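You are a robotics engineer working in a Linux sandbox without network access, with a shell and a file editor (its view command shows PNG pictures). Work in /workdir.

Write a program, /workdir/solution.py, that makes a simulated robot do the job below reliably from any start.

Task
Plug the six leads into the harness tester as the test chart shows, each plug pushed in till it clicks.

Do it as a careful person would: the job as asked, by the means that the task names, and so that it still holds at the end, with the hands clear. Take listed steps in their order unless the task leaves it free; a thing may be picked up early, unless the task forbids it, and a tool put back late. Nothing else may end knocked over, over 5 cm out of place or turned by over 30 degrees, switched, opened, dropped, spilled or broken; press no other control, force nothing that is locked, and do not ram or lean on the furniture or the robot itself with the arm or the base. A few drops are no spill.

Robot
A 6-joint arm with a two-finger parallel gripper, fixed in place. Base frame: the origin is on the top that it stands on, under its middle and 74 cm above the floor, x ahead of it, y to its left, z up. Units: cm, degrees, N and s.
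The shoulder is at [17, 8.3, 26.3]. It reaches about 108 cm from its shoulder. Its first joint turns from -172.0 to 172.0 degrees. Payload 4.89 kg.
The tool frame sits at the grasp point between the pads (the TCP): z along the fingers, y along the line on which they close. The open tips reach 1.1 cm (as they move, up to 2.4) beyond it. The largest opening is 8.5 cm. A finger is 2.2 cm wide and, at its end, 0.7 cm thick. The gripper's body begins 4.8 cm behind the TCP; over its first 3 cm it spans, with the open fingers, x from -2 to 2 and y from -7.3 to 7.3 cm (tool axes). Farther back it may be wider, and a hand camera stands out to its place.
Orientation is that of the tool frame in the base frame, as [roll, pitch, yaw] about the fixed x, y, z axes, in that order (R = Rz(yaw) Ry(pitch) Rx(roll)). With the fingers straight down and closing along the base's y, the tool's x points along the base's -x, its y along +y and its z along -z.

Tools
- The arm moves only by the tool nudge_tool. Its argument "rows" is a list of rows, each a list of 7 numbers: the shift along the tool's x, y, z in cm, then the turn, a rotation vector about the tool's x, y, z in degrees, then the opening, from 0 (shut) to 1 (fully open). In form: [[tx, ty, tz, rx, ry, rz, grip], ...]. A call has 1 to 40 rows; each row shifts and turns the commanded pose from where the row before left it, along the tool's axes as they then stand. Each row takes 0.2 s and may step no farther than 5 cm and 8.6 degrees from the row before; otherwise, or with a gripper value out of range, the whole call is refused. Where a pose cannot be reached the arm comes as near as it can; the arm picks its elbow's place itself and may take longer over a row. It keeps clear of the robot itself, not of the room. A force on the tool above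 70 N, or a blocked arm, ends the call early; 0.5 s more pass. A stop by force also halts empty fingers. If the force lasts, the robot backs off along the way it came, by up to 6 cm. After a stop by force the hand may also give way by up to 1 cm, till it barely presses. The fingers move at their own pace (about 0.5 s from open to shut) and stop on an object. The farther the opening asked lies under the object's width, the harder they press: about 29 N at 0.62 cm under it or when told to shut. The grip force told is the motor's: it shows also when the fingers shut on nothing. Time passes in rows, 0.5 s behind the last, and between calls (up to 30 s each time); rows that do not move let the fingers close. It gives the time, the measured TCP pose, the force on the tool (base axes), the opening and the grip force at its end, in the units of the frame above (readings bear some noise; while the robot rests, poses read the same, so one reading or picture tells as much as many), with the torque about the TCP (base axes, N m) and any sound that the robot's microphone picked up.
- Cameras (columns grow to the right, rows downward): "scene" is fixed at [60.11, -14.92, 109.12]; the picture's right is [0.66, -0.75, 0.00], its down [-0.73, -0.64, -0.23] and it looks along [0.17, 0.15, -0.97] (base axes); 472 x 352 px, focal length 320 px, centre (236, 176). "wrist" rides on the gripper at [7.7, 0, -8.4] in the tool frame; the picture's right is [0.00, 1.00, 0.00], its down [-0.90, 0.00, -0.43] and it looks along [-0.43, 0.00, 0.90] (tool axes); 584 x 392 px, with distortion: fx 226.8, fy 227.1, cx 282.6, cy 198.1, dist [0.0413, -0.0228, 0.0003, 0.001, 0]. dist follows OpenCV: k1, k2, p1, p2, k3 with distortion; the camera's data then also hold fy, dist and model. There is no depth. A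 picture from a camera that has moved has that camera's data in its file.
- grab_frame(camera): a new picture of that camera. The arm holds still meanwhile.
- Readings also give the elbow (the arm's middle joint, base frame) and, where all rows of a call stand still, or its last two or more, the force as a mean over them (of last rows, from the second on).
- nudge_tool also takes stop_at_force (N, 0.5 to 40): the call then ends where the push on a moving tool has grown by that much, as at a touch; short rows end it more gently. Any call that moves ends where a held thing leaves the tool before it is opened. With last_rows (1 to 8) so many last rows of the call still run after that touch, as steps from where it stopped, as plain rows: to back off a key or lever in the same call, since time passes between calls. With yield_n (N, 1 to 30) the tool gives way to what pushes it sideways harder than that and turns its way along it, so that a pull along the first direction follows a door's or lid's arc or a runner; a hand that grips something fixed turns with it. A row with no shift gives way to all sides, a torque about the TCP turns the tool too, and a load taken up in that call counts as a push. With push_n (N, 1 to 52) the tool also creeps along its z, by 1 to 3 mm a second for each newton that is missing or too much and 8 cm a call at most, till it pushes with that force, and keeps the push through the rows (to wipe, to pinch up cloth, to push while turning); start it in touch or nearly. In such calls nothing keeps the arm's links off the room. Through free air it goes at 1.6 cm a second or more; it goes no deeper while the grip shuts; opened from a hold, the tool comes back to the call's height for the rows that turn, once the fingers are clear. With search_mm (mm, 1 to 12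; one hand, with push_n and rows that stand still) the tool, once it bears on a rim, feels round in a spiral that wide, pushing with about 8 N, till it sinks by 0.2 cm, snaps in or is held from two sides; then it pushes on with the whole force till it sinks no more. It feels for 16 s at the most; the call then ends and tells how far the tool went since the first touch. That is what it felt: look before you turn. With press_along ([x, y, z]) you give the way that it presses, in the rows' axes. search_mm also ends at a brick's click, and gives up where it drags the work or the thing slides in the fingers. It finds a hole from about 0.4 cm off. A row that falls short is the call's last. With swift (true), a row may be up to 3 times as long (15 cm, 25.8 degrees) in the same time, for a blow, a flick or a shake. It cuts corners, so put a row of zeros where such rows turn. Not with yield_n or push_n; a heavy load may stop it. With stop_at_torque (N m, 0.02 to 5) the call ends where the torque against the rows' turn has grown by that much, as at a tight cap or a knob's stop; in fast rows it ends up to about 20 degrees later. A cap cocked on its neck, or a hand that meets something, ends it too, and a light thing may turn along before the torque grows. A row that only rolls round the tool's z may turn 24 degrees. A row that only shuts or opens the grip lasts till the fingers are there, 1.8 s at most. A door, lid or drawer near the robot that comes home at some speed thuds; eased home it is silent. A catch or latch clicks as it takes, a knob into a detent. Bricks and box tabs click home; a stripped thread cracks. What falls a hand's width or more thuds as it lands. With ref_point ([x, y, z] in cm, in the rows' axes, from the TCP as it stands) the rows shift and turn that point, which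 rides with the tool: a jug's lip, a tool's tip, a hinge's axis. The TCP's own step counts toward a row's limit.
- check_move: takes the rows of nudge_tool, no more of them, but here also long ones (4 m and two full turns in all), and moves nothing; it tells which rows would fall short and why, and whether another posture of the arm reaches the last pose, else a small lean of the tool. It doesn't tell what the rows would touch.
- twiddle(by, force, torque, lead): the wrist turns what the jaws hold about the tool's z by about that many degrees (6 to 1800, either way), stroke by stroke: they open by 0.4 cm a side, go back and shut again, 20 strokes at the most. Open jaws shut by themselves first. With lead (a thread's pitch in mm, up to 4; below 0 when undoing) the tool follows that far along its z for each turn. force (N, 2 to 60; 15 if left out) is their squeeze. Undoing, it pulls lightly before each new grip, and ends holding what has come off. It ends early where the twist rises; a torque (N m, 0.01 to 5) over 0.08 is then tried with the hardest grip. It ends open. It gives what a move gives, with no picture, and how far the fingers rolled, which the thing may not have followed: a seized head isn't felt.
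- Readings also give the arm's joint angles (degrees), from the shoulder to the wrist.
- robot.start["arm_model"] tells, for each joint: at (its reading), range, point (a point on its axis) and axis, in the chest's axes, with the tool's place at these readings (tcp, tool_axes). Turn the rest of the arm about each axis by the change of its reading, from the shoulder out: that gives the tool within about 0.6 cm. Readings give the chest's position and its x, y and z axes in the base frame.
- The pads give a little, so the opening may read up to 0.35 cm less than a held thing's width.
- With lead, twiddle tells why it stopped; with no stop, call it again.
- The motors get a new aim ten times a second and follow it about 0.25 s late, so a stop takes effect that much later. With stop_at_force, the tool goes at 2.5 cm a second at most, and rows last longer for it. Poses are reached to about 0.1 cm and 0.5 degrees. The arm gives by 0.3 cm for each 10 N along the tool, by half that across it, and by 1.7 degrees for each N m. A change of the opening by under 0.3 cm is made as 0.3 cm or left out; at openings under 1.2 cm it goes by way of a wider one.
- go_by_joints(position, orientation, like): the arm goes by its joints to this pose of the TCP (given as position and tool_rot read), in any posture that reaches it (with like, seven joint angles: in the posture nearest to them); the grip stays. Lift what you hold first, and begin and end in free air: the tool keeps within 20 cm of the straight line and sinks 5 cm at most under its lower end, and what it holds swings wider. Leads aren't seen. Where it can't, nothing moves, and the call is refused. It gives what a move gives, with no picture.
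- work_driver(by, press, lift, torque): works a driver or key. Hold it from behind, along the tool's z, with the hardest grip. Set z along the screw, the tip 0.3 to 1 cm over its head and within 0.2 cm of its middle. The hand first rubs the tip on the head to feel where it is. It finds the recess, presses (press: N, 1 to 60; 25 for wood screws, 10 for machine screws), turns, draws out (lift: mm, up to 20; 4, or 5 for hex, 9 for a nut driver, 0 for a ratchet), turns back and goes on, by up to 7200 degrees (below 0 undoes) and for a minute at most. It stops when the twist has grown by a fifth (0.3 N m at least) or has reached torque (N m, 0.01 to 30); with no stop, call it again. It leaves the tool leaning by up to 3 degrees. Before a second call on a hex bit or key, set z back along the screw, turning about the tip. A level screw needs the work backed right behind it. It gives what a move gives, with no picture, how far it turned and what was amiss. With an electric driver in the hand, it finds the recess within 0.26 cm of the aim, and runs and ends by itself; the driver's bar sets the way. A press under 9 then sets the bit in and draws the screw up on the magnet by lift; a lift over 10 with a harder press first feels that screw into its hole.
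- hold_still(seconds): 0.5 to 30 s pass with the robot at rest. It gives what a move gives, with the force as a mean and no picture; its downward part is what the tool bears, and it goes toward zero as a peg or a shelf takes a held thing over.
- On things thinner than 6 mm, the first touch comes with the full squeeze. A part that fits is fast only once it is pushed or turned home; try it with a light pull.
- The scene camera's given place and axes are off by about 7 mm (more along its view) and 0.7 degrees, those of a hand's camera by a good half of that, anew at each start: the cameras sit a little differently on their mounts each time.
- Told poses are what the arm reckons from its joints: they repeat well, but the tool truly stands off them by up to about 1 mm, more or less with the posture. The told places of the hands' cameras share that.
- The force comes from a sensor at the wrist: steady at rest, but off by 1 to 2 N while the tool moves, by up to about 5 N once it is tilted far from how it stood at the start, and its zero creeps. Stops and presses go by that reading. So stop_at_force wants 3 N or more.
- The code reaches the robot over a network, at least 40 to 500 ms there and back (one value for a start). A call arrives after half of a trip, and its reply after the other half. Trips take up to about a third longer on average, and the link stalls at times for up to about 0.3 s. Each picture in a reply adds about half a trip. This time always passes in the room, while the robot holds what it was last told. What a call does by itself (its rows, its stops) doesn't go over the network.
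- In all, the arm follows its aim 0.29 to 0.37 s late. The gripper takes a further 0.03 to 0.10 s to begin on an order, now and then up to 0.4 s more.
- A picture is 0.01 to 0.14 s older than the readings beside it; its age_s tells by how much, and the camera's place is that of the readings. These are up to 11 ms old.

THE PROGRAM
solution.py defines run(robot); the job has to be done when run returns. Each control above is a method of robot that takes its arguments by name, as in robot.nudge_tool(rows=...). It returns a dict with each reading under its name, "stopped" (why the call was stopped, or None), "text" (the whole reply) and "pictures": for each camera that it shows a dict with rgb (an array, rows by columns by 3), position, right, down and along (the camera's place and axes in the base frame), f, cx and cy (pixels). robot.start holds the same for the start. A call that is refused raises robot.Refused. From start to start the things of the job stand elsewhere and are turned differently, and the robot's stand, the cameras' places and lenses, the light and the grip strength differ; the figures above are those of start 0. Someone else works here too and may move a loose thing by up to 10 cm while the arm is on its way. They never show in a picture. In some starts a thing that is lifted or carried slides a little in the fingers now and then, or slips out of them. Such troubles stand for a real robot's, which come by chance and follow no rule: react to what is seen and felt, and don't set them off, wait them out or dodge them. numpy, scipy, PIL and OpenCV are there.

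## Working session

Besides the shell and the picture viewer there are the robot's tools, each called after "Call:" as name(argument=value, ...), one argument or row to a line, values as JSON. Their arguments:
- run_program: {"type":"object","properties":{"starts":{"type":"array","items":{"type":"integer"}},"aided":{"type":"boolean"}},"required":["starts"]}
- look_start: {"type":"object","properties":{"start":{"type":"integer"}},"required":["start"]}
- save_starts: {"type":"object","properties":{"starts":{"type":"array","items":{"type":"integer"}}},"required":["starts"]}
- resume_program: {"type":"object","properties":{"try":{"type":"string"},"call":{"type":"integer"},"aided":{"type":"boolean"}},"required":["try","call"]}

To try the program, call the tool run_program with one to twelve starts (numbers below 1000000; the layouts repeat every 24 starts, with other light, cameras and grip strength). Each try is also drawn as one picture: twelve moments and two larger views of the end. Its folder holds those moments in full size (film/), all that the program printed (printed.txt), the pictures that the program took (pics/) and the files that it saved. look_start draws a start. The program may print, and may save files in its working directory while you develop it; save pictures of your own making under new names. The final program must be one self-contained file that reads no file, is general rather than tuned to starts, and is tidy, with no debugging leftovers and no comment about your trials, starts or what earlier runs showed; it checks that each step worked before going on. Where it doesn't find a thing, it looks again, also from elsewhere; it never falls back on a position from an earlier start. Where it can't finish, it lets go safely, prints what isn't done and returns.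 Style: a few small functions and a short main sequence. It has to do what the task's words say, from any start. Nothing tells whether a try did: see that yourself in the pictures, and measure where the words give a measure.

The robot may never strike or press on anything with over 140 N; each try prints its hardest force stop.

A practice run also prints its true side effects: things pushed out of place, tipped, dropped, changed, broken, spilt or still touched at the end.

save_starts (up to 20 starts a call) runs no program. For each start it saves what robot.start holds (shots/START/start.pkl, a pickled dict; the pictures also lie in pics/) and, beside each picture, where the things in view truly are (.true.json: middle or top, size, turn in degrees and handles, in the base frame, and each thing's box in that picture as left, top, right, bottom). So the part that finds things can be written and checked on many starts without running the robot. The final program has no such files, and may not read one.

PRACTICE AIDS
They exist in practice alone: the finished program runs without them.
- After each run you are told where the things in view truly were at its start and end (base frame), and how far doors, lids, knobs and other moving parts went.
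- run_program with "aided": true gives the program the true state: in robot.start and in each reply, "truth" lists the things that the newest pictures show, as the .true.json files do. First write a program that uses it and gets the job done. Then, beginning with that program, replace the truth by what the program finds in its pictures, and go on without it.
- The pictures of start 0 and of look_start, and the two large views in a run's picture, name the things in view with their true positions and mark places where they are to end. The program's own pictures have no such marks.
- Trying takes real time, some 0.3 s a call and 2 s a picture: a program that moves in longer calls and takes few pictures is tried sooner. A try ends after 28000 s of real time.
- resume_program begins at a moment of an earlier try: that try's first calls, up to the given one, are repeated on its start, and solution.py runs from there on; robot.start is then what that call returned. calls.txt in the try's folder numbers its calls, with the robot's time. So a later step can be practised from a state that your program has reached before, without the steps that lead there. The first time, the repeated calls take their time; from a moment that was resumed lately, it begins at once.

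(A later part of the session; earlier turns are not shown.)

Call:
run_program(
  starts=[491,515,539,495,519,543,488,490,484,480,482,487],
  aided=true,
)

```text
start 491: the program ran to its end; ended at 1102 s after 477 calls; force stops 0; side effects: none; picture: runs/056_start491/film.png
truly, at the start (base frame, cm): red lead middle [82.1, 2.3, 0.3]; red plug middle [81.0, 14.6, 0.8], turned -8.0 degrees; red plug middle [86.5, 13.8, 0.8], turned -8.0 degrees; blue lead middle [40.4, 0.8, 0.3]; blue plug middle [39.3, 13.2, 0.8], turned -8.0 degrees; blue plug middle [44.8, 12.4, 0.8], turned -8.0 degrees; yellow lead middle [99.4, -7.0, 0.5]; yellow plug middle [103.2, 4.4, 0.8], turned -38.0 degrees; yellow plug middle [109.0, 1.6, 0.8], turned -33.0 degrees; white lead middle [56.0, -1.6, 0.3]; white plug middle [52.6, 10.3, 0.8], turned 3.0 degrees; white plug middle [58.2, 10.6, 0.8], turned 3.0 degrees; orange lead middle [69.2, 0.4, 0.3]; orange plug middle [65.6, 12.3, 0.8], turned 4.0 degrees; orange plug middle [71.2, 12.6, 0.8], turned 4.0 degrees; black lead middle [98.4, -7.6, 0.5]
truly, at the end (base frame, cm): red lead middle [67.6, 10.0, 2.4]; red plug middle [51.5, 18.1, 4.6], turned 0.0 degrees; red plug middle [83.7, 18.1, 4.6], turned 0.0 degrees; blue lead middle [67.7, 7.7, 2.6]; blue plug middle [55.7, 18.1, 4.6], turned 0.0 degrees; blue plug middle [79.5, 18.1, 4.6], turned 0.0 degrees; yellow lead middle [76.0, 10.0, 2.7]; yellow plug middle [92.1, 18.1, 4.5], turned 180.0 degrees; yellow plug middle [59.9, 18.1, 4.6], turned -180.0 degrees; white lead middle [80.2, 9.7, 3.3]; white plug middle [64.1, 18.1, 4.6], turned 0.0 degrees; white plug middle [96.3, 18.1, 4.6], turned 0.0 degrees; orange lead middle [84.4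, 9.7, 3.3]; orange plug middle [68.3, 18.1, 4.6], turned 0.0 degrees; orange plug middle [100.5, 18.1, 4.6], turned 0.0 degrees; black lead middle [80.2, 6.7, 2.2]
All twelve plugs have clicked in and sit as the chart shows.

start 515: the program ran to its end; ended at 1708 s after 826 calls; force stops 0; side effects: none; picture: runs/056_start515/film.png
truly, at the start (base frame, cm): red lead middle [82.1, 2.3, 0.3]; red plug middle [81.0, 14.6, 0.8], turned -8.0 degrees; red plug middle [86.5, 13.8, 0.8], turned -8.0 degrees; blue lead middle [40.4, 0.8, 0.3]; blue plug middle [39.3, 13.2, 0.8], turned -8.0 degrees; blue plug middle [44.8, 12.4, 0.8], turned -8.0 degrees; yellow lead middle [99.4, -7.0, 0.5]; yellow plug middle [103.2, 4.4, 0.8], turned -38.0 degrees; yellow plug middle [109.0, 1.6, 0.8], turned -33.0 degrees; white lead middle [56.0, -1.6, 0.3]; white plug middle [52.6, 10.3, 0.8], turned 3.0 degrees; white plug middle [58.2, 10.6, 0.8], turned 3.0 degrees; orange lead middle [69.2, 0.4, 0.3]; orange plug middle [65.6, 12.3, 0.8], turned 4.0 degrees; orange plug middle [71.2, 12.6, 0.8], turned 4.0 degrees; black lead middle [98.4, -7.6, 0.5]
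truly, at the end (base frame, cm): red lead middle [67.2, 10.5, 2.6]; red plug middle [51.5, 18.1, 4.6], turned 0.0 degrees; red plug middle [83.7, 18.1, 4.6], turned -1.0 degrees; blue lead middle [67.9, 7.5, 3.2]; blue plug middle [55.7, 18.1, 4.6], turned 0.0 degrees; blue plug middle [79.5, 18.1, 4.6], turned 0.0 degrees; yellow lead middle [76.1, 10.3, 3.4]; yellow plug middle [59.9, 18.1, 4.6], turned 0.0 degrees; yellow plug middle [92.1, 18.1, 4.6], turned -1.0 degrees; white lead middle [80.1, 9.7, 3.3]; white plug middle [64.1, 18.1, 4.6], turned 0.0 degrees; white plug middle [96.3, 18.1, 4.6], turned 0.0 degrees; orange lead middle [83.9, 9.8, 3.1]; orange plug middle [68.3, 18.1, 4.7], turned 0.0 degrees; orange plug middle [100.5, 18.1, 4.6], turned -1.0 degrees; black lead middle [81.0, 6.9, 2.1]
All twelve plugs have clicked in and sit as the chart shows.

start 539: the program ran to its end; ended at 1493 s after 619 calls; force stops 0; side effects: none; picture: runs/056_start539/film.png
truly, at the start (base frame, cm): red lead middle [82.1, 2.3, 0.3]; red plug middle [81.0, 14.6, 0.8], turned -8.0 degrees; red plug middle [86.5, 13.9, 0.8], turned -8.0 degrees; blue lead middle [40.4, 0.8, 0.3]; blue plug middle [39.3, 13.2, 0.8], turned -8.0 degrees; blue plug middle [44.8, 12.4, 0.8], turned -8.0 degrees; yellow lead middle [99.4, -7.0, 0.5]; yellow plug middle [103.2, 4.4, 0.8], turned -38.0 degrees; yellow plug middle [109.0, 1.6, 0.8], turned -33.0 degrees; white lead middle [56.0, -1.6, 0.3]; white plug middle [52.6, 10.3, 0.8], turned 3.0 degrees; white plug middle [58.2, 10.6, 0.8], turned 3.0 degrees; orange lead middle [69.2, 0.4, 0.3]; orange plug middle [65.6, 12.3, 0.8], turned 4.0 degrees; orange plug middle [71.2, 12.6, 0.8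], turned 4.0 degrees; black lead middle [98.4, -7.6, 0.5]
truly, at the end (base frame, cm): red lead middle [69.1, 10.6, 2.6]; red plug middle [51.5, 18.0, 4.7], turned 1.0 degrees; red plug middle [83.7, 18.0, 4.7], turned -1.0 degrees; blue lead middle [67.7, 7.8, 2.6]; blue plug middle [55.7, 18.1, 4.6], turned 0.0 degrees; blue plug middle [79.5, 18.1, 4.6], turned 0.0 degrees; yellow lead middle [76.0, 9.8, 2.8]; yellow plug middle [59.9, 18.1, 4.6], turned 1.0 degrees; yellow plug middle [92.1, 18.1, 4.6], turned 0.0 degrees; white lead middle [80.2, 9.8, 3.2]; white plug middle [64.1, 18.1, 4.6], turned 0.0 degrees; white plug middle [96.3, 18.1, 4.6], turned 0.0 degrees; orange lead middle [84.4, 9.7, 2.9]; orange plug middle [68.3, 18.1, 4.5], turned 0.0 degrees; orange plug middle [100.5, 18.1, 4.6], turned 0.0 degrees; black lead middle [80.6, 9.7, 2.8]
All twelve plugs have clicked in and sit as the chart shows.

start 495: the program ran to its end; ended at 1455 s after 715 calls; force stops 0; side effects: none; picture: runs/056_start495/film.png
truly, at the start (base frame, cm): red lead middle [85.0, 1.0, 0.3]; red plug middle [80.5, 12.6, 0.8], turned 8.0 degrees; red plug middle [86.0, 13.4, 0.8], turned 8.0 degrees; blue lead middle [36.8, -1.7, 0.3]; blue plug middle [40.1, 10.2, 0.8], turned -29.0 degrees; blue plug middle [45.0, 7.5, 0.8], turned -29.0 degrees; yellow lead middle [105.4, 1.5, 0.4]; white lead middle [52.7, 0.7, 0.3]; white plug middle [52.8, 13.1, 0.8], turned -13.0 degrees; white plug middle [58.2, 11.8, 0.8], turned -13.0 degrees; orange lead middle [67.0, 1.7, 0.3]; orange plug middle [65.5, 14.0, 0.8], turned -6.0 degrees; orange plug middle [71.1, 13.4, 0.8], turned -6.0 degrees; black lead middle [100.9, 3.5, 0.5];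 black plug middle [91.5, 11.6, 0.8], turned 35.0 degrees
truly, at the end (base frame, cm): red lead middle [67.6, 9.8, 3.1]; red plug middle [51.5, 18.1, 4.6], turned 0.0 degrees; red plug middle [83.7, 18.1, 4.6], turned 0.0 degrees; blue lead middle [67.8, 7.6, 2.8]; blue plug middle [55.7, 18.1, 4.6], turned 0.0 degrees; blue plug middle [79.5, 18.1, 4.6], turned 0.0 degrees; yellow lead middle [76.1, 9.8, 3.3]; yellow plug middle [92.1, 18.1, 4.6], turned 180.0 degrees; yellow plug middle [59.9, 18.1, 4.6], turned -180.0 degrees; white lead middle [80.2, 9.7, 3.3]; white plug middle [64.1, 18.1, 4.6], turned 0.0 degrees; white plug middle [96.3, 18.1, 4.6], turned 0.0 degrees; orange lead middle [84.3, 9.7, 2.9]; orange plug middle [68.3, 18.1, 4.6], turned 0.0 degrees; orange plug middle [100.5, 18.1, 4.6], turned 0.0 degrees; black lead middle [80.2, 6.8, 2.0]
All twelve plugs have clicked in and sit as the chart shows.

start 519: the program crashed; ended at 2800 s after 1615 calls; force stops 1, the hardest at 70 N; side effects: none; picture: runs/056_start519/film.png
truly, at the start (base frame, cm): red lead middle [85.0, 1.0, 0.3]; red plug middle [80.5, 12.6, 0.8], turned 8.0 degrees; red plug middle [86.0, 13.4, 0.8], turned 8.0 degrees; blue lead middle [36.8, -1.7, 0.3]; blue plug middle [40.1, 10.2, 0.8], turned -29.0 degrees; blue plug middle [45.0, 7.5, 0.8], turned -29.0 degrees; yellow lead middle [105.4, 1.5, 0.4]; yellow plug middle [104.9, 13.9, 0.9], turned -8.0 degrees; white lead middle [52.7, 0.7, 0.3]; white plug middle [52.8, 13.1, 0.8], turned -13.0 degrees; white plug middle [58.2, 11.8, 0.8], turned -13.0 degrees; orange lead middle [67.0, 1.7, 0.3]; orange plug middle [65.5, 14.0, 0.8], turned -6.0 degrees; orange plug middle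 [71.1, 13.4, 0.8], turned -6.0 degrees; black lead middle [100.9, 3.6, 0.5]; black plug middle [91.5, 11.6, 0.8], turned 35.0 degrees
truly, at the end (base frame, cm): red lead middle [67.6, 9.8, 2.8]; red plug middle [51.5, 18.1, 4.6], turned 0.0 degrees; red plug middle [83.7, 18.1, 4.6], turned 0.0 degrees; blue lead middle [67.7, 7.7, 2.5]; blue plug middle [55.7, 18.1, 4.6], turned 0.0 degrees; blue plug middle [79.5, 18.1, 4.6], turned 0.0 degrees; yellow lead middle [76.2, 10.1, 3.1]; yellow plug middle [59.9, 18.1, 4.6], turned -180.0 degrees; white lead middle [80.1, 9.8, 3.0]; white plug middle [64.1, 18.1, 4.6], turned 0.0 degrees; orange lead middle [84.3, 10.3, 2.3]; orange plug middle [68.3, 18.1, 4.6], turned 0.0 degrees; black lead middle [81.6, 7.5, 1.3]; black plug middle [72.5, 18.1, 4.6], turned 0.0 degrees; black plug middle [90.5, 17.5, 1.6], turned 15.0 degrees; test chart middle [79.5, 42.8, 18.5], turned 0.0 degrees
Traceback (most recent call last):
  File "solution.py", line 1811, in run
    if check_sockets(bench, COLOUR_OF):
       ~~~~~~~~~~~~~^^^^^^^^^^^^^^^^^^
  File "solution.py", line 1471, in check_sockets
    gaps, _ = bench.look_at_sockets(names)
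              ~~~~~~~~~~~~~~~~~~~~~^^^^^^^
  File "solution.py", line 870, in look_at_sockets
    sights[x] = sights.get(x) or self.look_from(np.array([x, -2.5, 19.0]), at_sockets=True)
                                 ~~~~~~~~~~~~~~^^^^^^^^^^^^^^^^^^^^^^^^^^^^^^^^^^^^^^^^^^^^
  File "solution.py", line 814, in look_from
    self.travel(pose, FULL_OPEN)
    ~~~~~~~~~~~^^^^^^^^^^^^^^^^^
  File "solution.py", line 796, in travel
    return arm.move(*between, goal)
           ~~~~~~~~^^^^^^^^^^^^^^^^
  File "solution.py", line 230, in move
    self.reply = self.call("nudge_tool", rows=self.rows(stretch), **limit)
                 ~~~~~~~~~^^^^^^^^^^^^^^^^^^^^^^^^^^^^^^^^^^^^^^^^^^^^^^^^
  File "solution.py", line 214, in call
    reply = getattr(self.robot, control)(**arguments)
  File "solution.py", line 1730, in call
    if r.get('clock', 0) > CAP: log('CAPPED', sorted(set(COLOUR_OF) - s.bench.seated)); raise RuntimeError('cap')
                                                                                        ^^^^^^^^^^^^^^^^^^^^^^^^^
RuntimeError: cap

start 543: the program crashed; ended at 2801 s after 1465 calls; force stops 0; side effects: none; picture: runs/056_start543/film.png
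truly, at the start (base frame, cm): red lead middle [85.0, 1.0, 0.3]; red plug middle [80.5, 12.6, 0.8], turned 8.0 degrees; red plug middle [86.0, 13.4, 0.8], turned 8.0 degrees; blue lead middle [36.8, -1.7, 0.3]; blue plug middle [40.1, 10.2, 0.8], turned -29.0 degrees; blue plug middle [45.0, 7.5, 0.8], turned -29.0 degrees; yellow lead middle [105.4, 1.5, 0.4]; white lead middle [52.7, 0.7, 0.3]; white plug middle [52.8, 13.1, 0.8], turned -13.0 degrees; white plug middle [58.2, 11.8, 0.8], turned -13.0 degrees; orange lead middle [67.0, 1.7, 0.3]; orange plug middle [65.5, 14.0, 0.8], turned -6.0 degrees; orange plug middle [71.1, 13.4, 0.8], turned -6.0 degrees; black lead middle [100.9, 3.5, 0.5]; black plug middle [91.5, 11.6, 0.8], turned 35.0 degrees; black plug middle [95.9, 15.0, 0.8], turned 35.0 degrees
truly, at the end (base frame, cm): red lead middle [67.6, 9.9, 2.8]; red plug middle [51.5, 18.1, 4.6], turned 0.0 degrees; red plug middle [83.7, 18.1, 4.6], turned 0.0 degrees; blue lead middle [67.6, 7.7, 2.5]; blue plug middle [55.7, 18.1, 4.6], turned 0.0 degrees; blue plug middle [79.5, 18.1, 4.7], turned 0.0 degrees; yellow lead middle [76.0, 10.0, 2.6]; yellow plug middle [59.9, 18.1, 4.6], turned -180.0 degrees; white lead middle [80.2, 9.8, 3.1]; white plug middle [64.1, 18.1, 4.6], turned 0.0 degrees; orange lead middle [84.1, 10.0, 2.7]; orange plug middle [68.3, 18.1, 4.6], turned 0.0 degrees; black lead middle [82.4, 8.1, 1.6]; black plug middle [80.5, 16.9, 1.1], turned -123.0 degrees; black plug middle [87.9, 18.0, 4.6], turned -1.0 degrees
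Traceback (most recent call last):
  File "solution.py", line 1809, in run
    plug_all(bench)
    ~~~~~~~~^^^^^^^
  File "solution.py", line 1784, in plug_all
    if not all(plug_in(bench, colour) for _ in range(2) if bench.open_sockets(colour)):
           ~~~^^^^^^^^^^^^^^^^^^^^^^^^^^^^^^^^^^^^^^^^^^^^^^^^^^^^^^^^^^^^^^^^^^^^^^^^
  File "solution.py", line 1784, in <genexpr>
    if not all(plug_in(bench, colour) for _ in range(2) if bench.open_sockets(colour)):
               ~~~~~~~^^^^^^^^^^^^^^^
  File "solution.py", line 1643, in plug_in
    plugs = bench.find(colour)
  File "solution.py", line 833, in find
    finds += find_plugs(self.look_from(np.array(camera, float)), colour)
                        ~~~~~~~~~~~~~~^^^^^^^^^^^^^^^^^^^^^^^^^
  File "solution.py", line 814, in look_from
    self.travel(pose, FULL_OPEN)
    ~~~~~~~~~~~^^^^^^^^^^^^^^^^^
  File "solution.py", line 796, in travel
    return arm.move(*between, goal)
           ~~~~~~~~^^^^^^^^^^^^^^^^
  File "solution.py", line 230, in move
    self.reply = self.call("nudge_tool", rows=self.rows(stretch), **limit)
                 ~~~~~~~~~^^^^^^^^^^^^^^^^^^^^^^^^^^^^^^^^^^^^^^^^^^^^^^^^
  File "solution.py", line 214, in call
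    reply = getattr(self.robot, control)(**arguments)
  File "solution.py", line 1730, in call
    if r.get('clock', 0) > CAP: log('CAPPED', sorted(set(COLOUR_OF) - s.bench.seated)); raise RuntimeError('cap')
                                                                                        ^^^^^^^^^^^^^^^^^^^^^^^^^
RuntimeError: cap

start 488: the program ran to its end; ended at 1241 s after 588 calls; force stops 0; side effects: none; picture: runs/056_start488/film.png
truly, at the start (base frame, cm): red lead middle [51.9, -3.5, 0.4]; red plug middle [46.1, -14.5, 0.8], turned 139.0 degrees; red plug middle [41.9, -10.9, 0.8], turned 139.0 degrees; blue lead middle [73.6, -41.4, 0.3]; blue plug middle [70.5, -53.4, 0.8], turned 152.0 degrees; yellow lead middle [41.3, 20.7, 0.3]; yellow plug middle [36.9, 9.1, 0.8], turned 146.0 degrees; yellow plug middle [32.2, 12.2, 0.8], turned 146.0 degrees; white lead middle [74.4, -12.7, 0.4]; white plug middle [71.9, -24.8, 0.8], turned 155.0 degrees; white plug middle [66.8, -22.5, 0.9], turned 157.0 degrees; orange lead middle [62.7, -18.9, 0.3]; orange plug middle [52.6, -26.2, 0.8], turned 113.0 degrees; orange plug middle [50.4, -21.0, 0.8], turned 113.0 degrees; black lead middle [51.4, 1.1, 0.4]; black plug middle [39.5, -3.8, 0.8], turned 103.0 degrees
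truly, at the end (base frame, cm): red lead middle [55.6, -25.1, 3.6]; red plug middle [63.9, -40.0, 4.6], turned -44.0 degrees; red plug middle [41.2, -17.3, 4.6], turned -45.0 degrees; blue lead middle [59.8, -21.2, 2.6]; blue plug middle [60.9, -37.1, 4.6], turned 135.0 degrees; blue plug middle [44.1, -20.2, 4.6], turned 135.0 degrees; yellow lead middle [52.6, -16.8, 3.5]; yellow plug middle [58.0, -34.1, 4.6], turned 135.0 degrees; yellow plug middle [35.2, -11.3, 4.6], turned 135.0 degrees; white lead middle [49.5, -13.9, 3.2]; white plug middle [55.0, -31.1, 4.6], turned 135.0 degrees; white plug middle [32.2, -8.4, 4.6], turned 135.0 degrees; orange lead middle [46.5, -11.2, 2.3]; orange plug middle [52.0, -28.2, 4.6], turned 135.0 degrees; orange plug middle [29.3, -5.4, 4.6], turned 135.0 degrees; black lead middle [51.7, -11.8, 2.2]
All twelve plugs have clicked in and sit as the chart shows.

start 490: the program ran to its end; ended at 1059 s after 494 calls; force stops 0; side effects: none; picture: runs/056_start490/film.png
truly, at the start (base frame, cm): red lead middle [74.7, 4.6, 0.4]; blue lead middle [44.6, 2.7, 0.3]; blue plug middle [42.6, 15.0, 0.8], turned -4.0 degrees; blue plug middle [48.2, 14.6, 0.8], turned -4.0 degrees; yellow lead middle [102.3, -2.5, 0.3]; yellow plug middle [104.0, 9.8, 0.8], turned -21.0 degrees; yellow plug middle [109.2, 7.8, 0.8], turned -21.0 degrees; white lead middle [58.7, -4.3, 0.3]; white plug middle [53.3, 6.8, 0.8], turned 13.0 degrees; white plug middle [58.7, 8.1, 0.8], turned 13.0 degrees; orange lead middle [76.6, -4.4, 0.4]; orange plug middle [70.1, 6.5, 0.8], turned 21.0 degrees; orange plug middle [72.8, 6.5, 1.2], turned 36.0 degrees; black lead middle [92.1, -2.8, 0.3]; black plug middle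 [93.9, 9.4, 0.8], turned 5.0 degrees; test chart middle [70.6, 42.3, 18.5], turned -1.0 degrees
truly, at the end (base frame, cm): red lead middle [67.7, 10.0, 2.4]; red plug middle [51.5, 18.1, 4.6], turned 0.0 degrees; red plug middle [83.7, 18.1, 4.6], turned 0.0 degrees; blue lead middle [67.8, 7.7, 2.6]; blue plug middle [55.7, 18.1, 4.6], turned 0.0 degrees; blue plug middle [79.5, 18.1, 4.6], turned 0.0 degrees; yellow lead middle [75.9, 9.6, 3.6]; yellow plug middle [59.9, 18.1, 4.6], turned 0.0 degrees; yellow plug middle [92.1, 18.1, 4.6], turned 0.0 degrees; white lead middle [80.4, 9.7, 3.3]; white plug middle [64.1, 18.1, 4.6], turned 0.0 degrees; white plug middle [96.3, 18.1, 4.6], turned 0.0 degrees; orange lead middle [83.9, 10.3, 3.2]; orange plug middle [100.5, 18.1, 4.6], turned 180.0 degrees; orange plug middle [68.3, 18.1, 4.6], turned -180.0 degrees; black lead middle [80.3, 6.8, 2.1]
All twelve plugs have clicked in and sit as the chart shows.

start 484: the program ran to its end; ended at 1125 s after 524 calls; force stops 0; side effects: none; picture: runs/056_start484/film.png
truly, at the start (base frame, cm): red lead middle [87.5, -4.0, 0.3]; red plug middle [78.3, 4.4, 0.8], turned 35.0 degrees; red plug middle [82.9, 7.5, 0.8], turned 35.0 degrees; blue lead middle [38.5, 4.5, 0.3]; blue plug middle [42.3, 16.3, 0.8], turned -31.0 degrees; blue plug middle [47.1, 13.4, 0.8], turned -31.0 degrees; yellow lead middle [103.6, 5.0, 0.3]; white lead middle [52.9, -7.2, 0.3]; white plug middle [56.6, 4.6, 0.8], turned -30.0 degrees; white plug middle [61.4, 1.8, 0.8], turned -30.0 degrees; orange lead middle [64.5, 0.9, 0.3]; orange plug middle [59.7, 12.4, 0.8], turned -28.0 degrees; orange plug middle [64.7, 9.8, 0.8], turned -28.0 degrees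; black lead middle [85.0, 3.7, 0.9]; test chart middle [79.1, 43.2, 18.5], turned 2.0 degrees
truly, at the end (base frame, cm): red lead middle [67.6, 9.9, 2.9]; red plug middle [83.7, 18.1, 4.6], turned 180.0 degrees; red plug middle [51.5, 18.1, 4.6], turned -180.0 degrees; blue lead middle [67.8, 7.7, 2.7]; blue plug middle [55.7, 18.1, 4.6], turned 0.0 degrees; blue plug middle [79.5, 18.1, 4.6], turned 0.0 degrees; yellow lead middle [76.0, 9.6, 3.5]; yellow plug middle [59.9, 18.1, 4.6], turned 0.0 degrees; yellow plug middle [92.1, 18.1, 4.6], turned 0.0 degrees; white lead middle [80.1, 9.7, 3.4]; white plug middle [64.1, 18.1, 4.6], turned 0.0 degrees; white plug middle [96.3, 18.1, 4.6], turned 0.0 degrees; orange lead middle [85.2, 10.5, 3.2]; orange plug middle [68.3, 18.1, 4.5], turned 0.0 degrees; orange plug middle [100.5, 18.1, 4.6], turned 0.0 degrees; black lead middle [80.1, 6.7, 2.0]
All twelve plugs have clicked in and sit as the chart shows.

start 480: the program ran to its end; ended at 1276 s after 541 calls; force stops 0; side effects: none; picture: runs/056_start480/film.png
truly, at the start (base frame, cm): red lead middle [87.7, 4.2, 0.3]; red plug middle [79.6, 13.5, 0.8], turned 27.0 degrees; red plug middle [84.5, 16.2, 0.8], turned 28.0 degrees; blue lead middle [45.6, -8.7, 0.3]; blue plug middle [44.7, 3.7, 0.8], turned -9.0 degrees; blue plug middle [50.3, 2.8, 0.8], turned -9.0 degrees; yellow lead middle [100.0, -0.8, 0.3]; yellow plug middle [102.4, 11.4, 0.8], turned -24.0 degrees; yellow plug middle [107.5, 9.1, 0.8], turned -24.0 degrees; white lead middle [62.9, -6.7, 0.3]; white plug middle [57.2, 4.3, 0.8], turned 14.0 degrees; white plug middle [62.7, 5.7, 0.8], turned 14.0 degrees; orange lead middle [68.0, 1.7, 0.3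]; orange plug middle [67.0, 14.6, 0.8], turned -28.0 degrees; orange plug middle [72.0, 11.9, 0.8], turned -28.0 degrees; black lead middle [90.7, -3.2, 0.4]
truly, at the end (base frame, cm): red lead middle [67.7, 10.0, 2.5]; red plug middle [51.5, 18.1, 4.6], turned 0.0 degrees; red plug middle [83.7, 18.1, 4.6], turned 0.0 degrees; blue lead middle [67.8, 7.7, 2.5]; blue plug middle [55.7, 18.1, 4.6], turned 0.0 degrees; blue plug middle [79.5, 18.1, 4.6], turned 0.0 degrees; yellow lead middle [76.0, 9.7, 3.1]; yellow plug middle [59.9, 18.1, 4.6], turned 0.0 degrees; yellow plug middle [92.1, 18.1, 4.6], turned 0.0 degrees; white lead middle [80.2, 9.7, 3.3]; white plug middle [64.1, 18.1, 4.6], turned 0.0 degrees; white plug middle [96.3, 18.1, 4.6], turned 0.0 degrees; orange lead middle [84.6, 9.8, 3.1]; orange plug middle [68.3, 18.1, 4.6], turned 0.0 degrees; orange plug middle [100.5, 18.1, 4.6], turned 0.0 degrees; black lead middle [80.3, 6.8, 2.0]
All twelve plugs have clicked in and sit as the chart shows.

start 482: the program ran to its end; ended at 1104 s after 471 calls; force stops 0; side effects: none; picture: runs/056_start482/film.png
truly, at the start (base frame, cm): red lead middle [83.2, 3.5, 0.3]; red plug middle [80.1, 15.5, 0.8], turned 1.0 degrees; red plug middle [85.7, 15.7, 0.8], turned 1.0 degrees; blue lead middle [35.6, 2.6, 0.3]; blue plug middle [39.5, 14.4, 0.8], turned -31.0 degrees; blue plug middle [44.3, 11.5, 0.8], turned -31.0 degrees; yellow lead middle [97.0, -11.2, 0.3]; yellow plug middle [94.9, 1.1, 0.8], turned -3.0 degrees; yellow plug middle [100.5, 0.8, 0.8], turned -3.0 degrees; white lead middle [65.4, -7.1, 0.5]; white plug middle [57.6, 2.6, 0.8], turned 27.0 degrees; white plug middle [62.8, 5.1, 0.8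], turned 25.0 degrees; orange lead middle [65.2, -3.7, 0.4]; orange plug middle [70.4, 7.5, 0.8], turned -37.0 degrees; orange plug middle [74.9, 4.2, 0.8], turned -37.0 degrees; black lead middle [97.7, 2.8, 0.4]
truly, at the end (base frame, cm): red lead middle [67.6, 9.8, 3.0]; red plug middle [51.5, 18.1, 4.6], turned 0.0 degrees; red plug middle [83.7, 18.1, 4.6], turned 0.0 degrees; blue lead middle [67.7, 7.8, 2.6]; blue plug middle [55.7, 18.1, 4.6], turned 0.0 degrees; blue plug middle [79.5, 18.1, 4.6], turned 0.0 degrees; yellow lead middle [75.9, 9.7, 3.3]; yellow plug middle [59.9, 18.1, 4.6], turned 0.0 degrees; yellow plug middle [92.1, 18.1, 4.6], turned 0.0 degrees; white lead middle [80.4, 9.9, 3.2]; white plug middle [96.3, 18.1, 4.6], turned 180.0 degrees; white plug middle [64.1, 18.1, 4.6], turned -180.0 degrees; orange lead middle [84.4, 9.9, 2.7]; orange plug middle [68.3, 18.1, 4.6], turned 0.0 degrees; orange plug middle [100.5, 18.1, 4.6], turned 0.0 degrees; black lead middle [78.1, 7.4, 1.9]
All twelve plugs have clicked in and sit as the chart shows.

start 487: the program ran to its end; ended at 1116 s after 494 calls; force stops 0; side effects: none; picture: runs/056_start487/film.png
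truly, at the start (base frame, cm): red lead middle [82.0, 0.5, 0.3]; blue lead middle [40.7, 0.7, 0.3]; blue plug middle [38.1, 12.8, 0.8], turned -1.0 degrees; blue plug middle [43.7, 12.7, 0.8], turned -1.0 degrees; yellow lead middle [99.2, -3.8, 0.5]; yellow plug middle [104.4, 7.4, 0.8], turned -38.0 degrees; yellow plug middle [108.8, 4.2, 0.8], turned -40.0 degrees; white lead middle [60.7, -7.1, 0.3]; white plug middle [57.9, 4.9, 0.8], turned 0.0 degrees; white plug middle [63.5, 4.9, 0.8], turned 0.0 degrees; orange lead middle [71.4, -5.4, 0.3]; orange plug middle [68.9, 6.8, 0.8], turned 2.0 degrees; orange plug middle [72.8, 6.5, 0.8], turned 7.0 degrees; black lead middle [103.5, -2.5, 0.4]; black plug middle [93.7, 5.2, 0.9], turned 40.0 degrees; test chart middle [74.0, 43.5, 18.5], turned -4.0 degrees
truly, at the end (base frame, cm): red lead middle [67.6, 10.0, 2.5]; red plug middle [51.5, 18.1, 4.6], turned 0.0 degrees; red plug middle [83.7, 18.1, 4.6], turned 0.0 degrees; blue lead middle [67.7, 7.7, 2.7]; blue plug middle [55.7, 18.1, 4.6], turned 0.0 degrees; blue plug middle [79.5, 18.1, 4.6], turned 0.0 degrees; yellow lead middle [76.2, 10.2, 2.9]; yellow plug middle [59.9, 18.1, 4.6], turned 0.0 degrees; yellow plug middle [92.1, 18.1, 4.6], turned 0.0 degrees; white lead middle [80.2, 9.8, 3.2]; white plug middle [64.1, 18.1, 4.6], turned 0.0 degrees; white plug middle [96.3, 18.1, 4.6], turned 0.0 degrees; orange lead middle [84.4, 9.7, 3.0]; orange plug middle [68.3, 18.1, 4.6], turned 0.0 degrees; orange plug middle [100.5, 18.1, 4.6], turned 0.0 degrees; black lead middle [80.2, 6.8, 2.0]
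All twelve plugs have clicked in and sit as the chart shows.
```

```bash
cd /workdir; cp solution.py old/v9b.py; cat so.sh; grep -n 'stopped\|LIFT\|lane\|OVER\|LEAD\|ORDER' runs/056_start519/log.txt | cut -c1-220 | head -50; echo; grep -n 'stopped:\|LIFT\|lane\|OVER\|LEAD\|ORDER' runs/056_start543/log.txt | cut -c1-220 | head -40; echo; grep -n 'stopped:\|LIFT\|lane\|OVER\|LEAD\|ORDER' runs/056_start495/log.txt | cut -c1-220 | head -40
```

```text
#!/bin/bash
# order + unusual lines
for r in "$@"; do echo "== $r"; grep -v 'socket\|aside\|push \|hold\| out \|grasp\|] {\|LEAD\|regrip\|pinch 0.[23]\|tamp' runs/$r/log.txt | sed 's/ TRUE.*//; s/ T\[.*//; s/\[c[0-9]* f\([0-9]*\) t[0-9]* w[0-9]*\]/f\1/; s/TROUBLE the /!/; s/TROUBLE /!/; s/ 0\.0\x27/\x27/g; s/\x27//g; s/  */ /g; s/\.\([] ]\)/\1/g; s/ 0\.8 \]/]/; s/ 0 0 *\]/]/; s/plug //' | cut -c1-${W:-130}; done
1:[c31 f12 t40 w59] OVER [('black', 'yellow'), ('yellow', 'black')] [('yellow', array([ 28., -27.,   3.]), np.float64(0.77)), ('yellow', array([ 28., -27.,   3.]), np.float64(0.66)), ('black', array([ 29., -24.,   3.]), 
2:[c35 f12 t58 w68] LIFT yellow [ 27.5 -27.    2.7] [-86.   0.  25.] 0.66 0.36
3:[c37 f12 t75 w91] lane [-17.9 -28.    3. ] [55  0 25] 0.36
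4:[c53 f17 t126 w151] OVER [] []
6:[c63 f22 t141 w199] ORDER bla0.0 ora2.9<yel yel3.3<ora red1.7(drag [ 13. -21.]) whi0.4(drag [-19. -15.]) blu0.0
9:[c81 f27 t179 w250] ORDER bla0.0 yel0.3 ora4.2<yel red1.7(drag [ 13. -21.]) whi0.2 blu0.0
12:[c100 f32 t219 w316] ORDER bla0.0 ora2.9<yel yel3.3<ora red1.4(drag [ 14. -23.]) whi0.2 blu0.0
15:[c118 f37 t258 w373] ORDER bla0.0 ora2.9<yel yel3.2<ora red1.6(drag [ 14. -24.]) whi0.2 blu0.0
18:[c136 f42 t298 w429] ORDER bla0.0 ora2.9<yel yel3.3<ora red1.9 whi0.2 blu0.0
19:[c136 f42 t298 w429] LEAD black
49:[c231 f69 t483 w596] ORDER ora0.0<yel yel2.7<ora red1.5 whi0.2 blu0.0
50:[c231 f69 t483 w596] LEAD orange
78:[c328 f91 t706 w858] ORDER yel0.0 red0.8 whi0.2<yel blu0.0
79:[c328 f91 t706 w858] LEAD yellow
103:[c415 f110 t902 w1034]   stopped: stopped in row 1: the force on the tool passed its limit at 70 N (the readings are from after the stop); the commanded pose is now the measured one
125:[c482 f129 t1025 w1154] pull stopped p[ 8.12 -9.18  3.33] a[-28.7  -0.3  44.9] F[ 1.   2.4 -2.7] T[ 0.17 -0.23 -0.05] w0.6 []
176:[c619 f172 t1326 w1493] ORDER red0.0 bla0.4 whi0.2 blu0.0
177:[c619 f172 t1326 w1493] LEAD red
195:[c668 f187 t1432 w1570] ORDER bla0.0 whi0.0 blu0.0
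196:[c668 f187 t1432 w1570] LEAD black
254:[c1486 f582 t2548 w2228] ORDER whi0.0 blu0.0
255:[c1486 f582 t2548 w2228] LEAD white
272:[c1535 f597 t2658 w2309] ORDER blu0.0
273:[c1535 f597 t2658 w2309] LEAD blue

1:[c31 f12 t40 w68] OVER [('yellow', 'black'), ('black', 'yellow')] [('yellow', array([ 27., -27.,   3.]), np.float64(0.64)), ('yellow', array([ 28., -27.,   3.]), np.float64(0.6)), ('black', array([ 28., -24.,   3.]), n
2:[c35 f12 t58 w74] LIFT yellow [ 27.7 -26.9   2.7] [-84.   0.  25.] 0.6 0.31
3:[c37 f12 t74 w92] lane [-17.9 -28.    3. ] [55  0 25] 0.31
4:[c53 f17 t124 w167] OVER [] []
6:[c63 f22 t141 w219] ORDER bla0.0 yel0.4 ora4.4<yel red1.7(drag [ 13. -21.]) whi0.4(drag [-19. -15.]) blu0.0
9:[c81 f27 t179 w281] ORDER bla0.0 yel0.4 ora4.4<yel red1.8(drag [ 13. -21.]) whi0.2 blu0.0
12:[c100 f32 t222 w337] ORDER bla0.0 yel0.4 ora4.4<yel red1.4(drag [ 14. -23.]) whi0.2 blu0.0
15:[c118 f37 t260 w396] ORDER bla0.0 yel0.4 ora4.4<yel red1.7(drag [  8. -23.]) whi0.2 blu0.0
18:[c136 f42 t296 w435] ORDER bla0.0 yel0.4 ora4.4<yel red2.0 whi0.2 blu0.0
19:[c136 f42 t296 w435] LEAD black
42:[c207 f63 t440 w561] ORDER yel0.0 ora2.2<yel red1.6 whi0.2 blu0.0
43:[c207 f63 t440 w561] LEAD yellow
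68:[c313 f98 t659 w811] ORDER ora0.0 red0.8 whi0.2 blu0.0
69:[c313 f98 t659 w811] LEAD orange
115:[c416 f129 t868 w1011] ORDER bla0.0 red1.5 whi0.2 blu0.0
116:[c416 f129 t868 w1011] LEAD black
264:[c1171 f379 t2253 w2023] ORDER red0.0 whi0.2 blu0.0
265:[c1171 f379 t2253 w2023] LEAD red
283:[c1221 f394 t2362 w2099] ORDER whi0.0 blu0.0
284:[c1221 f394 t2362 w2099] LEAD white
302:[c1270 f409 t2474 w2188] ORDER blu0.0
303:[c1270 f409 t2474 w2188] LEAD blue
309:[c1283 f413 t2496 w2204]   stopped: stopped in row 16: the held thing left the tool; the commanded pose is now the measured one
370:[c1415 f453 t2716 w2338] ORDER bla0.0
371:[c1415 f453 t2716 w2338] LEAD black

1:[c31 f12 t36 w61] OVER [('black', 'yellow'), ('yellow', 'black')] [('yellow', array([ 28., -27.,   3.]), np.float64(0.63)), ('yellow', array([ 28., -27.,   3.]), np.float64(0.67)), ('black', array([ 29., -24.,   3.]), 
2:[c35 f12 t53 w66] LIFT yellow [ 27.6 -27.    2.7] [-82.   0.  25.] 0.63 0.34
3:[c37 f12 t69 w91] lane [-17.9 -28.    3. ] [55  0 25] 0.34
4:[c53 f17 t122 w150] OVER [] []
6:[c63 f22 t136 w216] ORDER ora0.0<yel bla2.9 yel3.2<ora red1.7(drag [ 13. -22.]) whi0.4(drag [-25. -14.]) blu0.0
9:[c81 f27 t175 w248] ORDER bla0.0 yel0.3 ora4.4<yel red1.8(drag [ 13. -21.]) whi0.2 blu0.0
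12:[c100 f32 t215 w308] ORDER bla0.0 yel0.3 ora4.4<yel red1.5(drag [  8. -23.]) whi0.2 blu0.0
15:[c118 f37 t253 w361] ORDER ora0.0<yel bla2.9 yel3.2<ora red1.7(drag [ 14. -23.]) whi0.2 blu0.0
18:[c136 f42 t291 w407] ORDER bla0.0 yel0.3 ora4.4<yel red2.0 whi0.2 blu0.0
19:[c136 f42 t291 w407] LEAD black
41:[c201 f61 t425 w546] ORDER ora0.0<yel yel2.5<ora red1.8 whi0.2 blu0.0
42:[c201 f61 t425 w546] LEAD orange
68:[c285 f84 t598 w769] ORDER yel0.0 red0.8 whi0.2 blu0.0
69:[c285 f84 t598 w769] LEAD yellow
108:[c507 f164 t1039 w1232] ORDER red0.0 whi0.2 blu0.0
109:[c507 f164 t1039 w1232] LEAD red
130:[c574 f184 t1196 w1359] ORDER whi0.0 blu0.0
131:[c574 f184 t1196 w1359] LEAD white
149:[c623 f199 t1303 w1439] ORDER blu0.0
150:[c623 f199 t1303 w1439] LEAD blue
```

View /workdir/runs/056_start519/film.png

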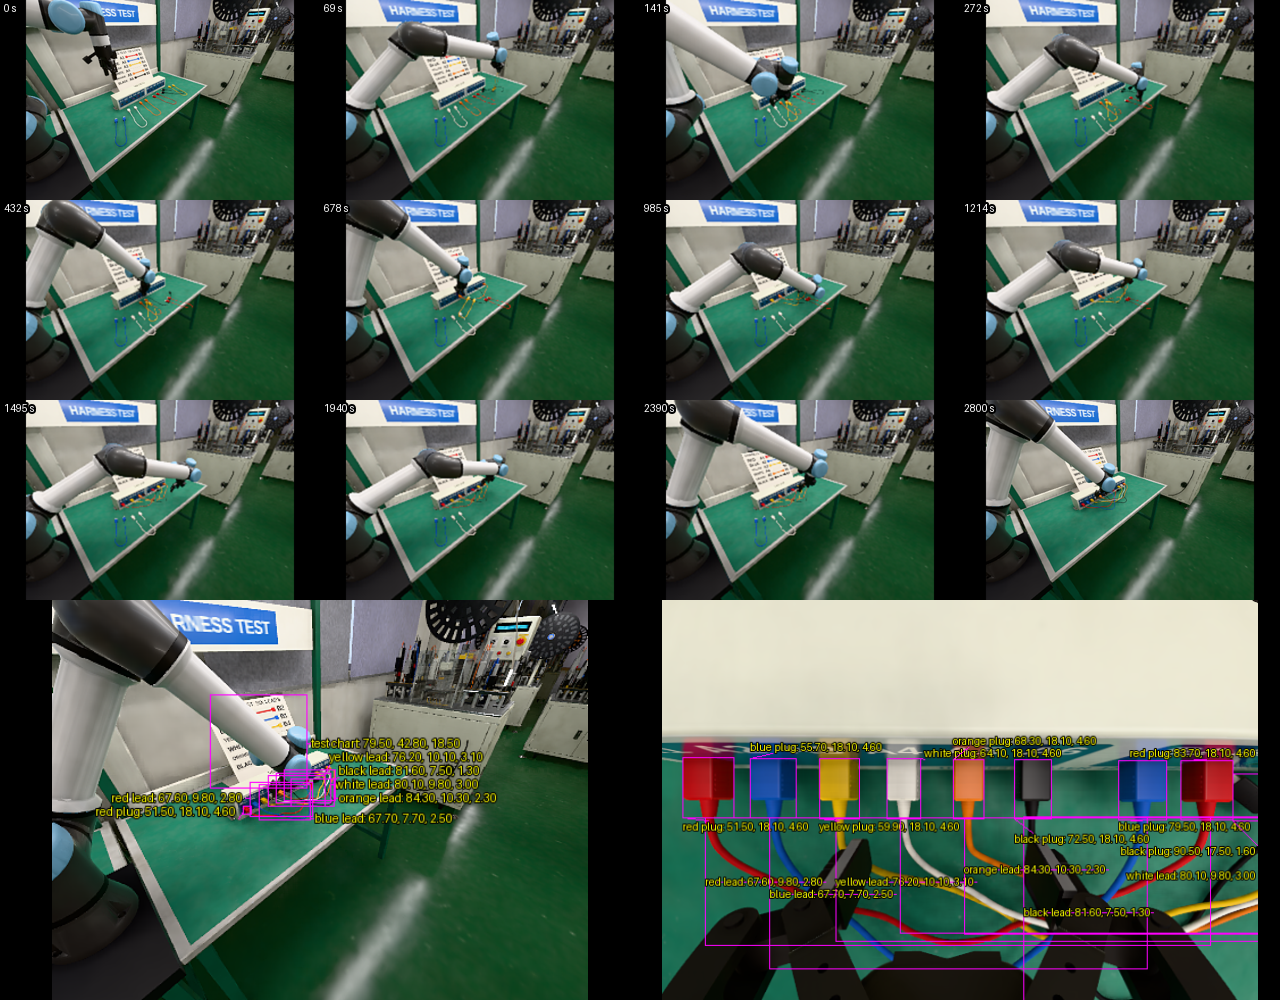

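```bash
cd /workdir && sed -n 79,126p runs/056_start519/log.txt | cut -c1-190; echo ...; sed -n 160,215p runs/056_start519/log.txt | cut -c1-150 | grep -v 'hold\|aside\| out \|grasp'
```

```text
[c328 f91 t706 w858] LEAD yellow
[c336 f95 t723 w873] plug yellow B4 [ -1.64 -12.81   2.08] [-61.8   0.   19.3] 0.89 0.11 TRUE d[0.02 0.01 0.02] yaw 120 tilt 109 z [0.3, 3.8]
[c340 f95 t735 w877] grasp [-61.8   0.   41.3] 2.75 run-up 0 0.11 1.96 True
[c341 f96 t735 w878] hold 1.96 slid -0.03 turned 0.4 0.81 -61 TRUE d[-0.04  0.21 -0.21] yaw 122 tilt 109 z [0.3, 3.5]
[c341 f96 t735 w878] aside -0.09 0.13
[c341 f96 t735 w878] out [(0.17, 0, 0), (0.17, 0, 0)]
[c348 f97 t773 w912] hold 1.96 slid 0.05 turned 0.2 0.82 0 TRUE d[-0.06  0.05 -0.2 ] yaw -179 tilt 91 z [4.7, 6.5]
[c348 f97 t773 w912] aside 0.02 0.11
[c350 f97 t779 w917] push B4 (0, 0, 0) [0.08 0.05 0.11] 1.96 [] True [-0.  0.  0.]
[c352 f97 t784 w920] push B4 (0, 0, 0) [0.05 0.08 0.13] 1.93 [] True [-0.  0.  0.]
[c354 f97 t789 w924] push B4 (0, 0, 0) [-0.08 -0.02 -0.35] 1.93 [] True [-0.  0.  0.]
[c356 f97 t794 w928] push B4 (0, 0, 0) [ 0.02  0.07 -0.01] 1.93 [] True [-0. -4.  0.]
[c358 f97 t799 w933] push B4 (0, 0, 0) [-0.    0.04 -0.08] 1.93 [] True [-0.  4.  0.]
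[c360 f97 t804 w940] push B4 (0, 0, 0) [-0.09  0.07 -0.07] 1.93 [] True [-0.  0.  0.]
[c362 f97 t809 w945] push B4 (0, 0, 0) [ 0.13  0.16 -0.02] 1.93 [] True [-0.  0.  0.]
[c364 f97 t814 w950] push B4 (0, 0, 0) [0.04 0.43 0.51] 1.93 [] True [-0.  0.  0.]
[c365 f97 t818 w953] push B4 (0, 0, 6) [0.01 0.58 0.54] 1.93 [] True [-0.  0.  0.]
[c366 f97 t822 w955] push B4 (0, 0, -6) [0.02 0.56 0.39] 1.93 [] True [-0.  0.  0.]
[c375 f97 t839 w962] tamp B4 [] p[16.   -3.37  6.07] a
[c382 f99 t846 w966] socket B4 None TRUE d[-1.12 -1.68 -3.65] yaw -175 tilt 79 z [-0.2, 2.3]
[c388 f102 t853 w976] plug yellow A3 [ -2.58 -11.29   0.8 ] [16.9  0.   0. ] 0.78 0.78 TRUE d[-0.04 -0.01  0.  ] yaw -163 tilt 90 z [0.0, 1.6]
[c392 f104 t858 w990] pull yellow nose 1.12 0.48 [] [ -2.6 -11.7   2.7] [ 3.  0. 40.] lift 0.3 by [-3.4  3.1]
[c396 f104 t872 w997] pinch 1.93
[c411 f110 t895 w1029] plug yellow A3 [-5.37 -8.62  0.8 ] [15.1  0.   0. ] 0.67 0.55 TRUE d[-0.05  0.03  0.2 ] yaw -164 tilt 101 z [-0.2, 2.2]
[c415 f110 t902 w1034]   stopped: stopped in row 1: the force on the tool passed its limit at 70 N (the readings are from after the stop); the commanded pose is now the measured one
[c415 f110 t903 w1034] grasp [ 1.1  0.  22. ] 3.31 run-up 0 0.55 2.12 True
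[c418 f110 t907 w1040] regrip [ 1. 14.  0.] 0.0
[c421 f110 t911 w1045] regrip [  1. -14.   0.] 0.0
[c423 f110 t914 w1048] TROUBLE the yellow plug is not between the fingers
[c429 f112 t924 w1054] socket A3 None TRUE d[ 5.18 -9.47 -3.65] yaw -154 tilt 101 z [-0.2, 2.2]
[c433 f114 t927 w1057] socket B4 None TRUE d[-1.42 -1.08 -3.85] yaw 159 tilt 90 z [0.0, 1.6]
[c439 f117 t934 w1074] plug yellow A3 [-10.92 -10.88   0.99] [25.5 -0.  11. ] 0.9 0.26 TRUE d[ 0.   -0.01  0.01] yaw -154 tilt 101 z [-0.2, 2.2]
[c443 f117 t945 w1077] grasp [25.5  0.  58. ] 2.75 run-up 0 0.26 1.93 True
[c444 f118 t945 w1078] hold 1.93 slid 0.05 turned -1.6 0.82 25 TRUE d[0.04 0.02 0.05] yaw -156 tilt 102 z [-0.2, 2.2]
[c444 f118 t945 w1078] aside 0.05 0.11
[c444 f118 t945 w1078] out [(0.0, 0, 0), (0.0, 0, 0)]
[c448 f119 t958 w1094] hold 1.93 slid -0.01 turned 0.6 0.84 0 TRUE d[ 0.06 -0.06  0.06] yaw 180 tilt 91 z [5.0, 6.7]
[c448 f119 t958 w1094] aside 0.01 0.11
[c450 f119 t965 w1100] push A3 (0, 0, 0) [ 0.01  0.92 -0.09] 1.88 ['snap'] True [-0.  0.  0.]
[c458 f122 t975 w1110] plug yellow B4 [13.93 -3.98  0.8 ] [-23.   0.   0.] 0.86 0.56 TRUE d[ 0.05 -0.02  0.  ] yaw 157 tilt 90 z [0.0, 1.6]
[c461 f122 t985 w1115] landed p[13.61 -6.78  3.1 ] a[-8.9  0.  46.9] F[-1.2 -2.2 -2. ] T[ 0.13 -0.16 -0.02] w3.32 [] [13.6 -6.2  2.6]
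[c461 f122 t985 w1115] TROUBLE the fingers came down on something
[c467 f124 t994 w1121] socket B4 None TRUE d[-2.22 -3.18 -3.75] yaw 132 tilt 85 z [-0.1, 1.9]
[c473 f127 t1000 w1130] plug yellow B4 [13.91 -4.64  1.  ] [-48.8   0.   -4.6] 0.9 1.8 TRUE d[-0.03  0.04 -0.1 ] yaw 132 tilt 85 z [-0.1, 1.9]
[c477 f129 t1006 w1145] pull yellow  1.62 0.31 [] [10.  -8.2  2.5] [-32.   0.  45.] lift 0.7 by [-6.6 -3.7]
[c481 f129 t1022 w1150] pinch 0.52
[c482 f129 t1025 w1154] pull stopped p[ 8.12 -9.18  3.33] a[-28.7  -0.3  44.9] F[ 1.   2.4 -2.7] T[ 0.17 -0.23 -0.05] w0.6 []
[c492 f132 t1038 w1166] plug yellow B4 [12.94 -5.15  0.96] [-45.6   0.   -5.3] 0.88 0.74 TRUE d[ 0.04  0.05 -0.06] yaw 135 tilt 85 z [-0.1, 1.9]
...
[c570 f157 t1216 w1367] failed another lead is between the fingers with the yellow plug
[c570 f157 t1216 w1367] lay down [10.  -7.7  0.8] [-47.   0.   0.] 0
[c573 f157 t1231 w1389] TROUBLE another lead is between the fingers with the yellow plug
[c580 f159 t1242 w1394] socket B4 None TRUE d[-5.82 -5.98 -3.85] yaw 133 tilt 89 z [0.0, 1.6]
[c586 f162 t1248 w1400] plug yellow B4 [10.23 -7.36  0.8 ] [-47.1   0.    0. ] 0.84 0.46 TRUE d[ 0.05 -0.04  0.  ] yaw 133 tilt 89 z [0.0, 1.6]
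[c599 f165 t1281 w1429] regrip [-46.   0.   0.] 1.88
[c607 f167 t1312 w1475] push B4 (0, 0, 0) [-0.03  0.75 -0.09] 1.96 ['snap'] True [-0.  0.  0.]
[c619 f172 t1326 w1493] {'red': [(12, -19, 18), (8, -21, 13)], 'blue': [(-31, -12, -28), (-36, -9, -28)], 'white': [(-20, -16, -9), (-26, -15, -7)], '
[c619 f172 t1326 w1493] ORDER red0.0 bla0.4 whi0.2 blu0.0
[c619 f172 t1326 w1493] LEAD red
[c625 f175 t1336 w1501] plug red A1 [  8.   -20.76   0.8 ] [11.8  0.   0. ] 0.83 0.43 TRUE d[-0.02 -0.03  0.  ] yaw 12 tilt 90 z [0.0, 1.6]
[c637 f177 t1377 w1531] push A1 (0, 0, 0) [-0.    0.9  -0.06] 1.88 ['snap'] True [-0.  0.  0.]
[c645 f180 t1388 w1538] plug red B2 [  2.03 -21.18   0.8 ] [-91.7   0.    0. ] 0.84 0.1 TRUE d[ 0.05 -0.02  0.  ] yaw -92 tilt 90 z [0.0, 1.6]
[c656 f182 t1417 w1559] push B2 (0, 0, 0) [ 0.    0.8  -0.01] 1.88 ['snap'] True [-0.  0.  0.]
[c668 f187 t1432 w1570] {'blue': [(-31, -12, -28), (-36, -9, -28)], 'white': [(-20, -16, -8), (-26, -15, -7)], 'black': []}
[c668 f187 t1432 w1570] ORDER bla0.0 whi0.0 blu0.0
[c668 f187 t1432 w1570] LEAD black
[c692 f199 t1464 w1589] TROUBLE the black plug is no longer there
[c697 f201 t1470 w1592] socket B3 None TRUE d[ 2.68 -0.58 -3.05] yaw 14 tilt 67 z [-0.4, 3.7]
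[c717 f211 t1497 w1608] TROUBLE the black plug is no longer there
[c722 f213 t1504 w1610] socket B3 None TRUE d[ 2.68 -0.58 -3.05] yaw 14 tilt 67 z [-0.4, 3.7]
[c746 f225 t1534 w1630] TROUBLE the black plug is no longer there
[c751 f227 t1540 w1632] socket B3 None TRUE d[ 2.68 -0.58 -3.05] yaw 14 tilt 67 z [-0.4, 3.7]
[c775 f239 t1575 w1656] TROUBLE the black plug is no longer there
[c780 f241 t1581 w1658] socket B3 None TRUE d[ 2.68 -0.58 -3.05] yaw 14 tilt 67 z [-0.4, 3.7]
[c804 f253 t1616 w1678] TROUBLE the black plug is no longer there
[c809 f255 t1623 w1681] socket B3 None TRUE d[ 2.68 -0.58 -3.05] yaw 14 tilt 67 z [-0.4, 3.7]
[c833 f267 t1658 w1700] TROUBLE the black plug is no longer there
[c838 f269 t1666 w1703] socket B3 None TRUE d[ 2.68 -0.58 -3.05] yaw 14 tilt 67 z [-0.4, 3.7]
[c862 f281 t1698 w1722] TROUBLE the black plug is no longer there
[c867 f283 t1705 w1725] socket B3 None TRUE d[ 2.68 -0.58 -3.05] yaw 14 tilt 67 z [-0.4, 3.7]
[c891 f295 t1738 w1744] TROUBLE the black plug is no longer there
[c896 f297 t1745 w1747] socket B3 None TRUE d[ 2.68 -0.58 -3.05] yaw 14 tilt 67 z [-0.4, 3.7]
[c920 f309 t1780 w1768] TROUBLE the black plug is no longer there
[c925 f311 t1786 w1771] socket B3 None TRUE d[ 2.68 -0.58 -3.05] yaw 14 tilt 67 z [-0.4, 3.7]
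[c949 f323 t1820 w1791] TROUBLE the black plug is no longer there
```

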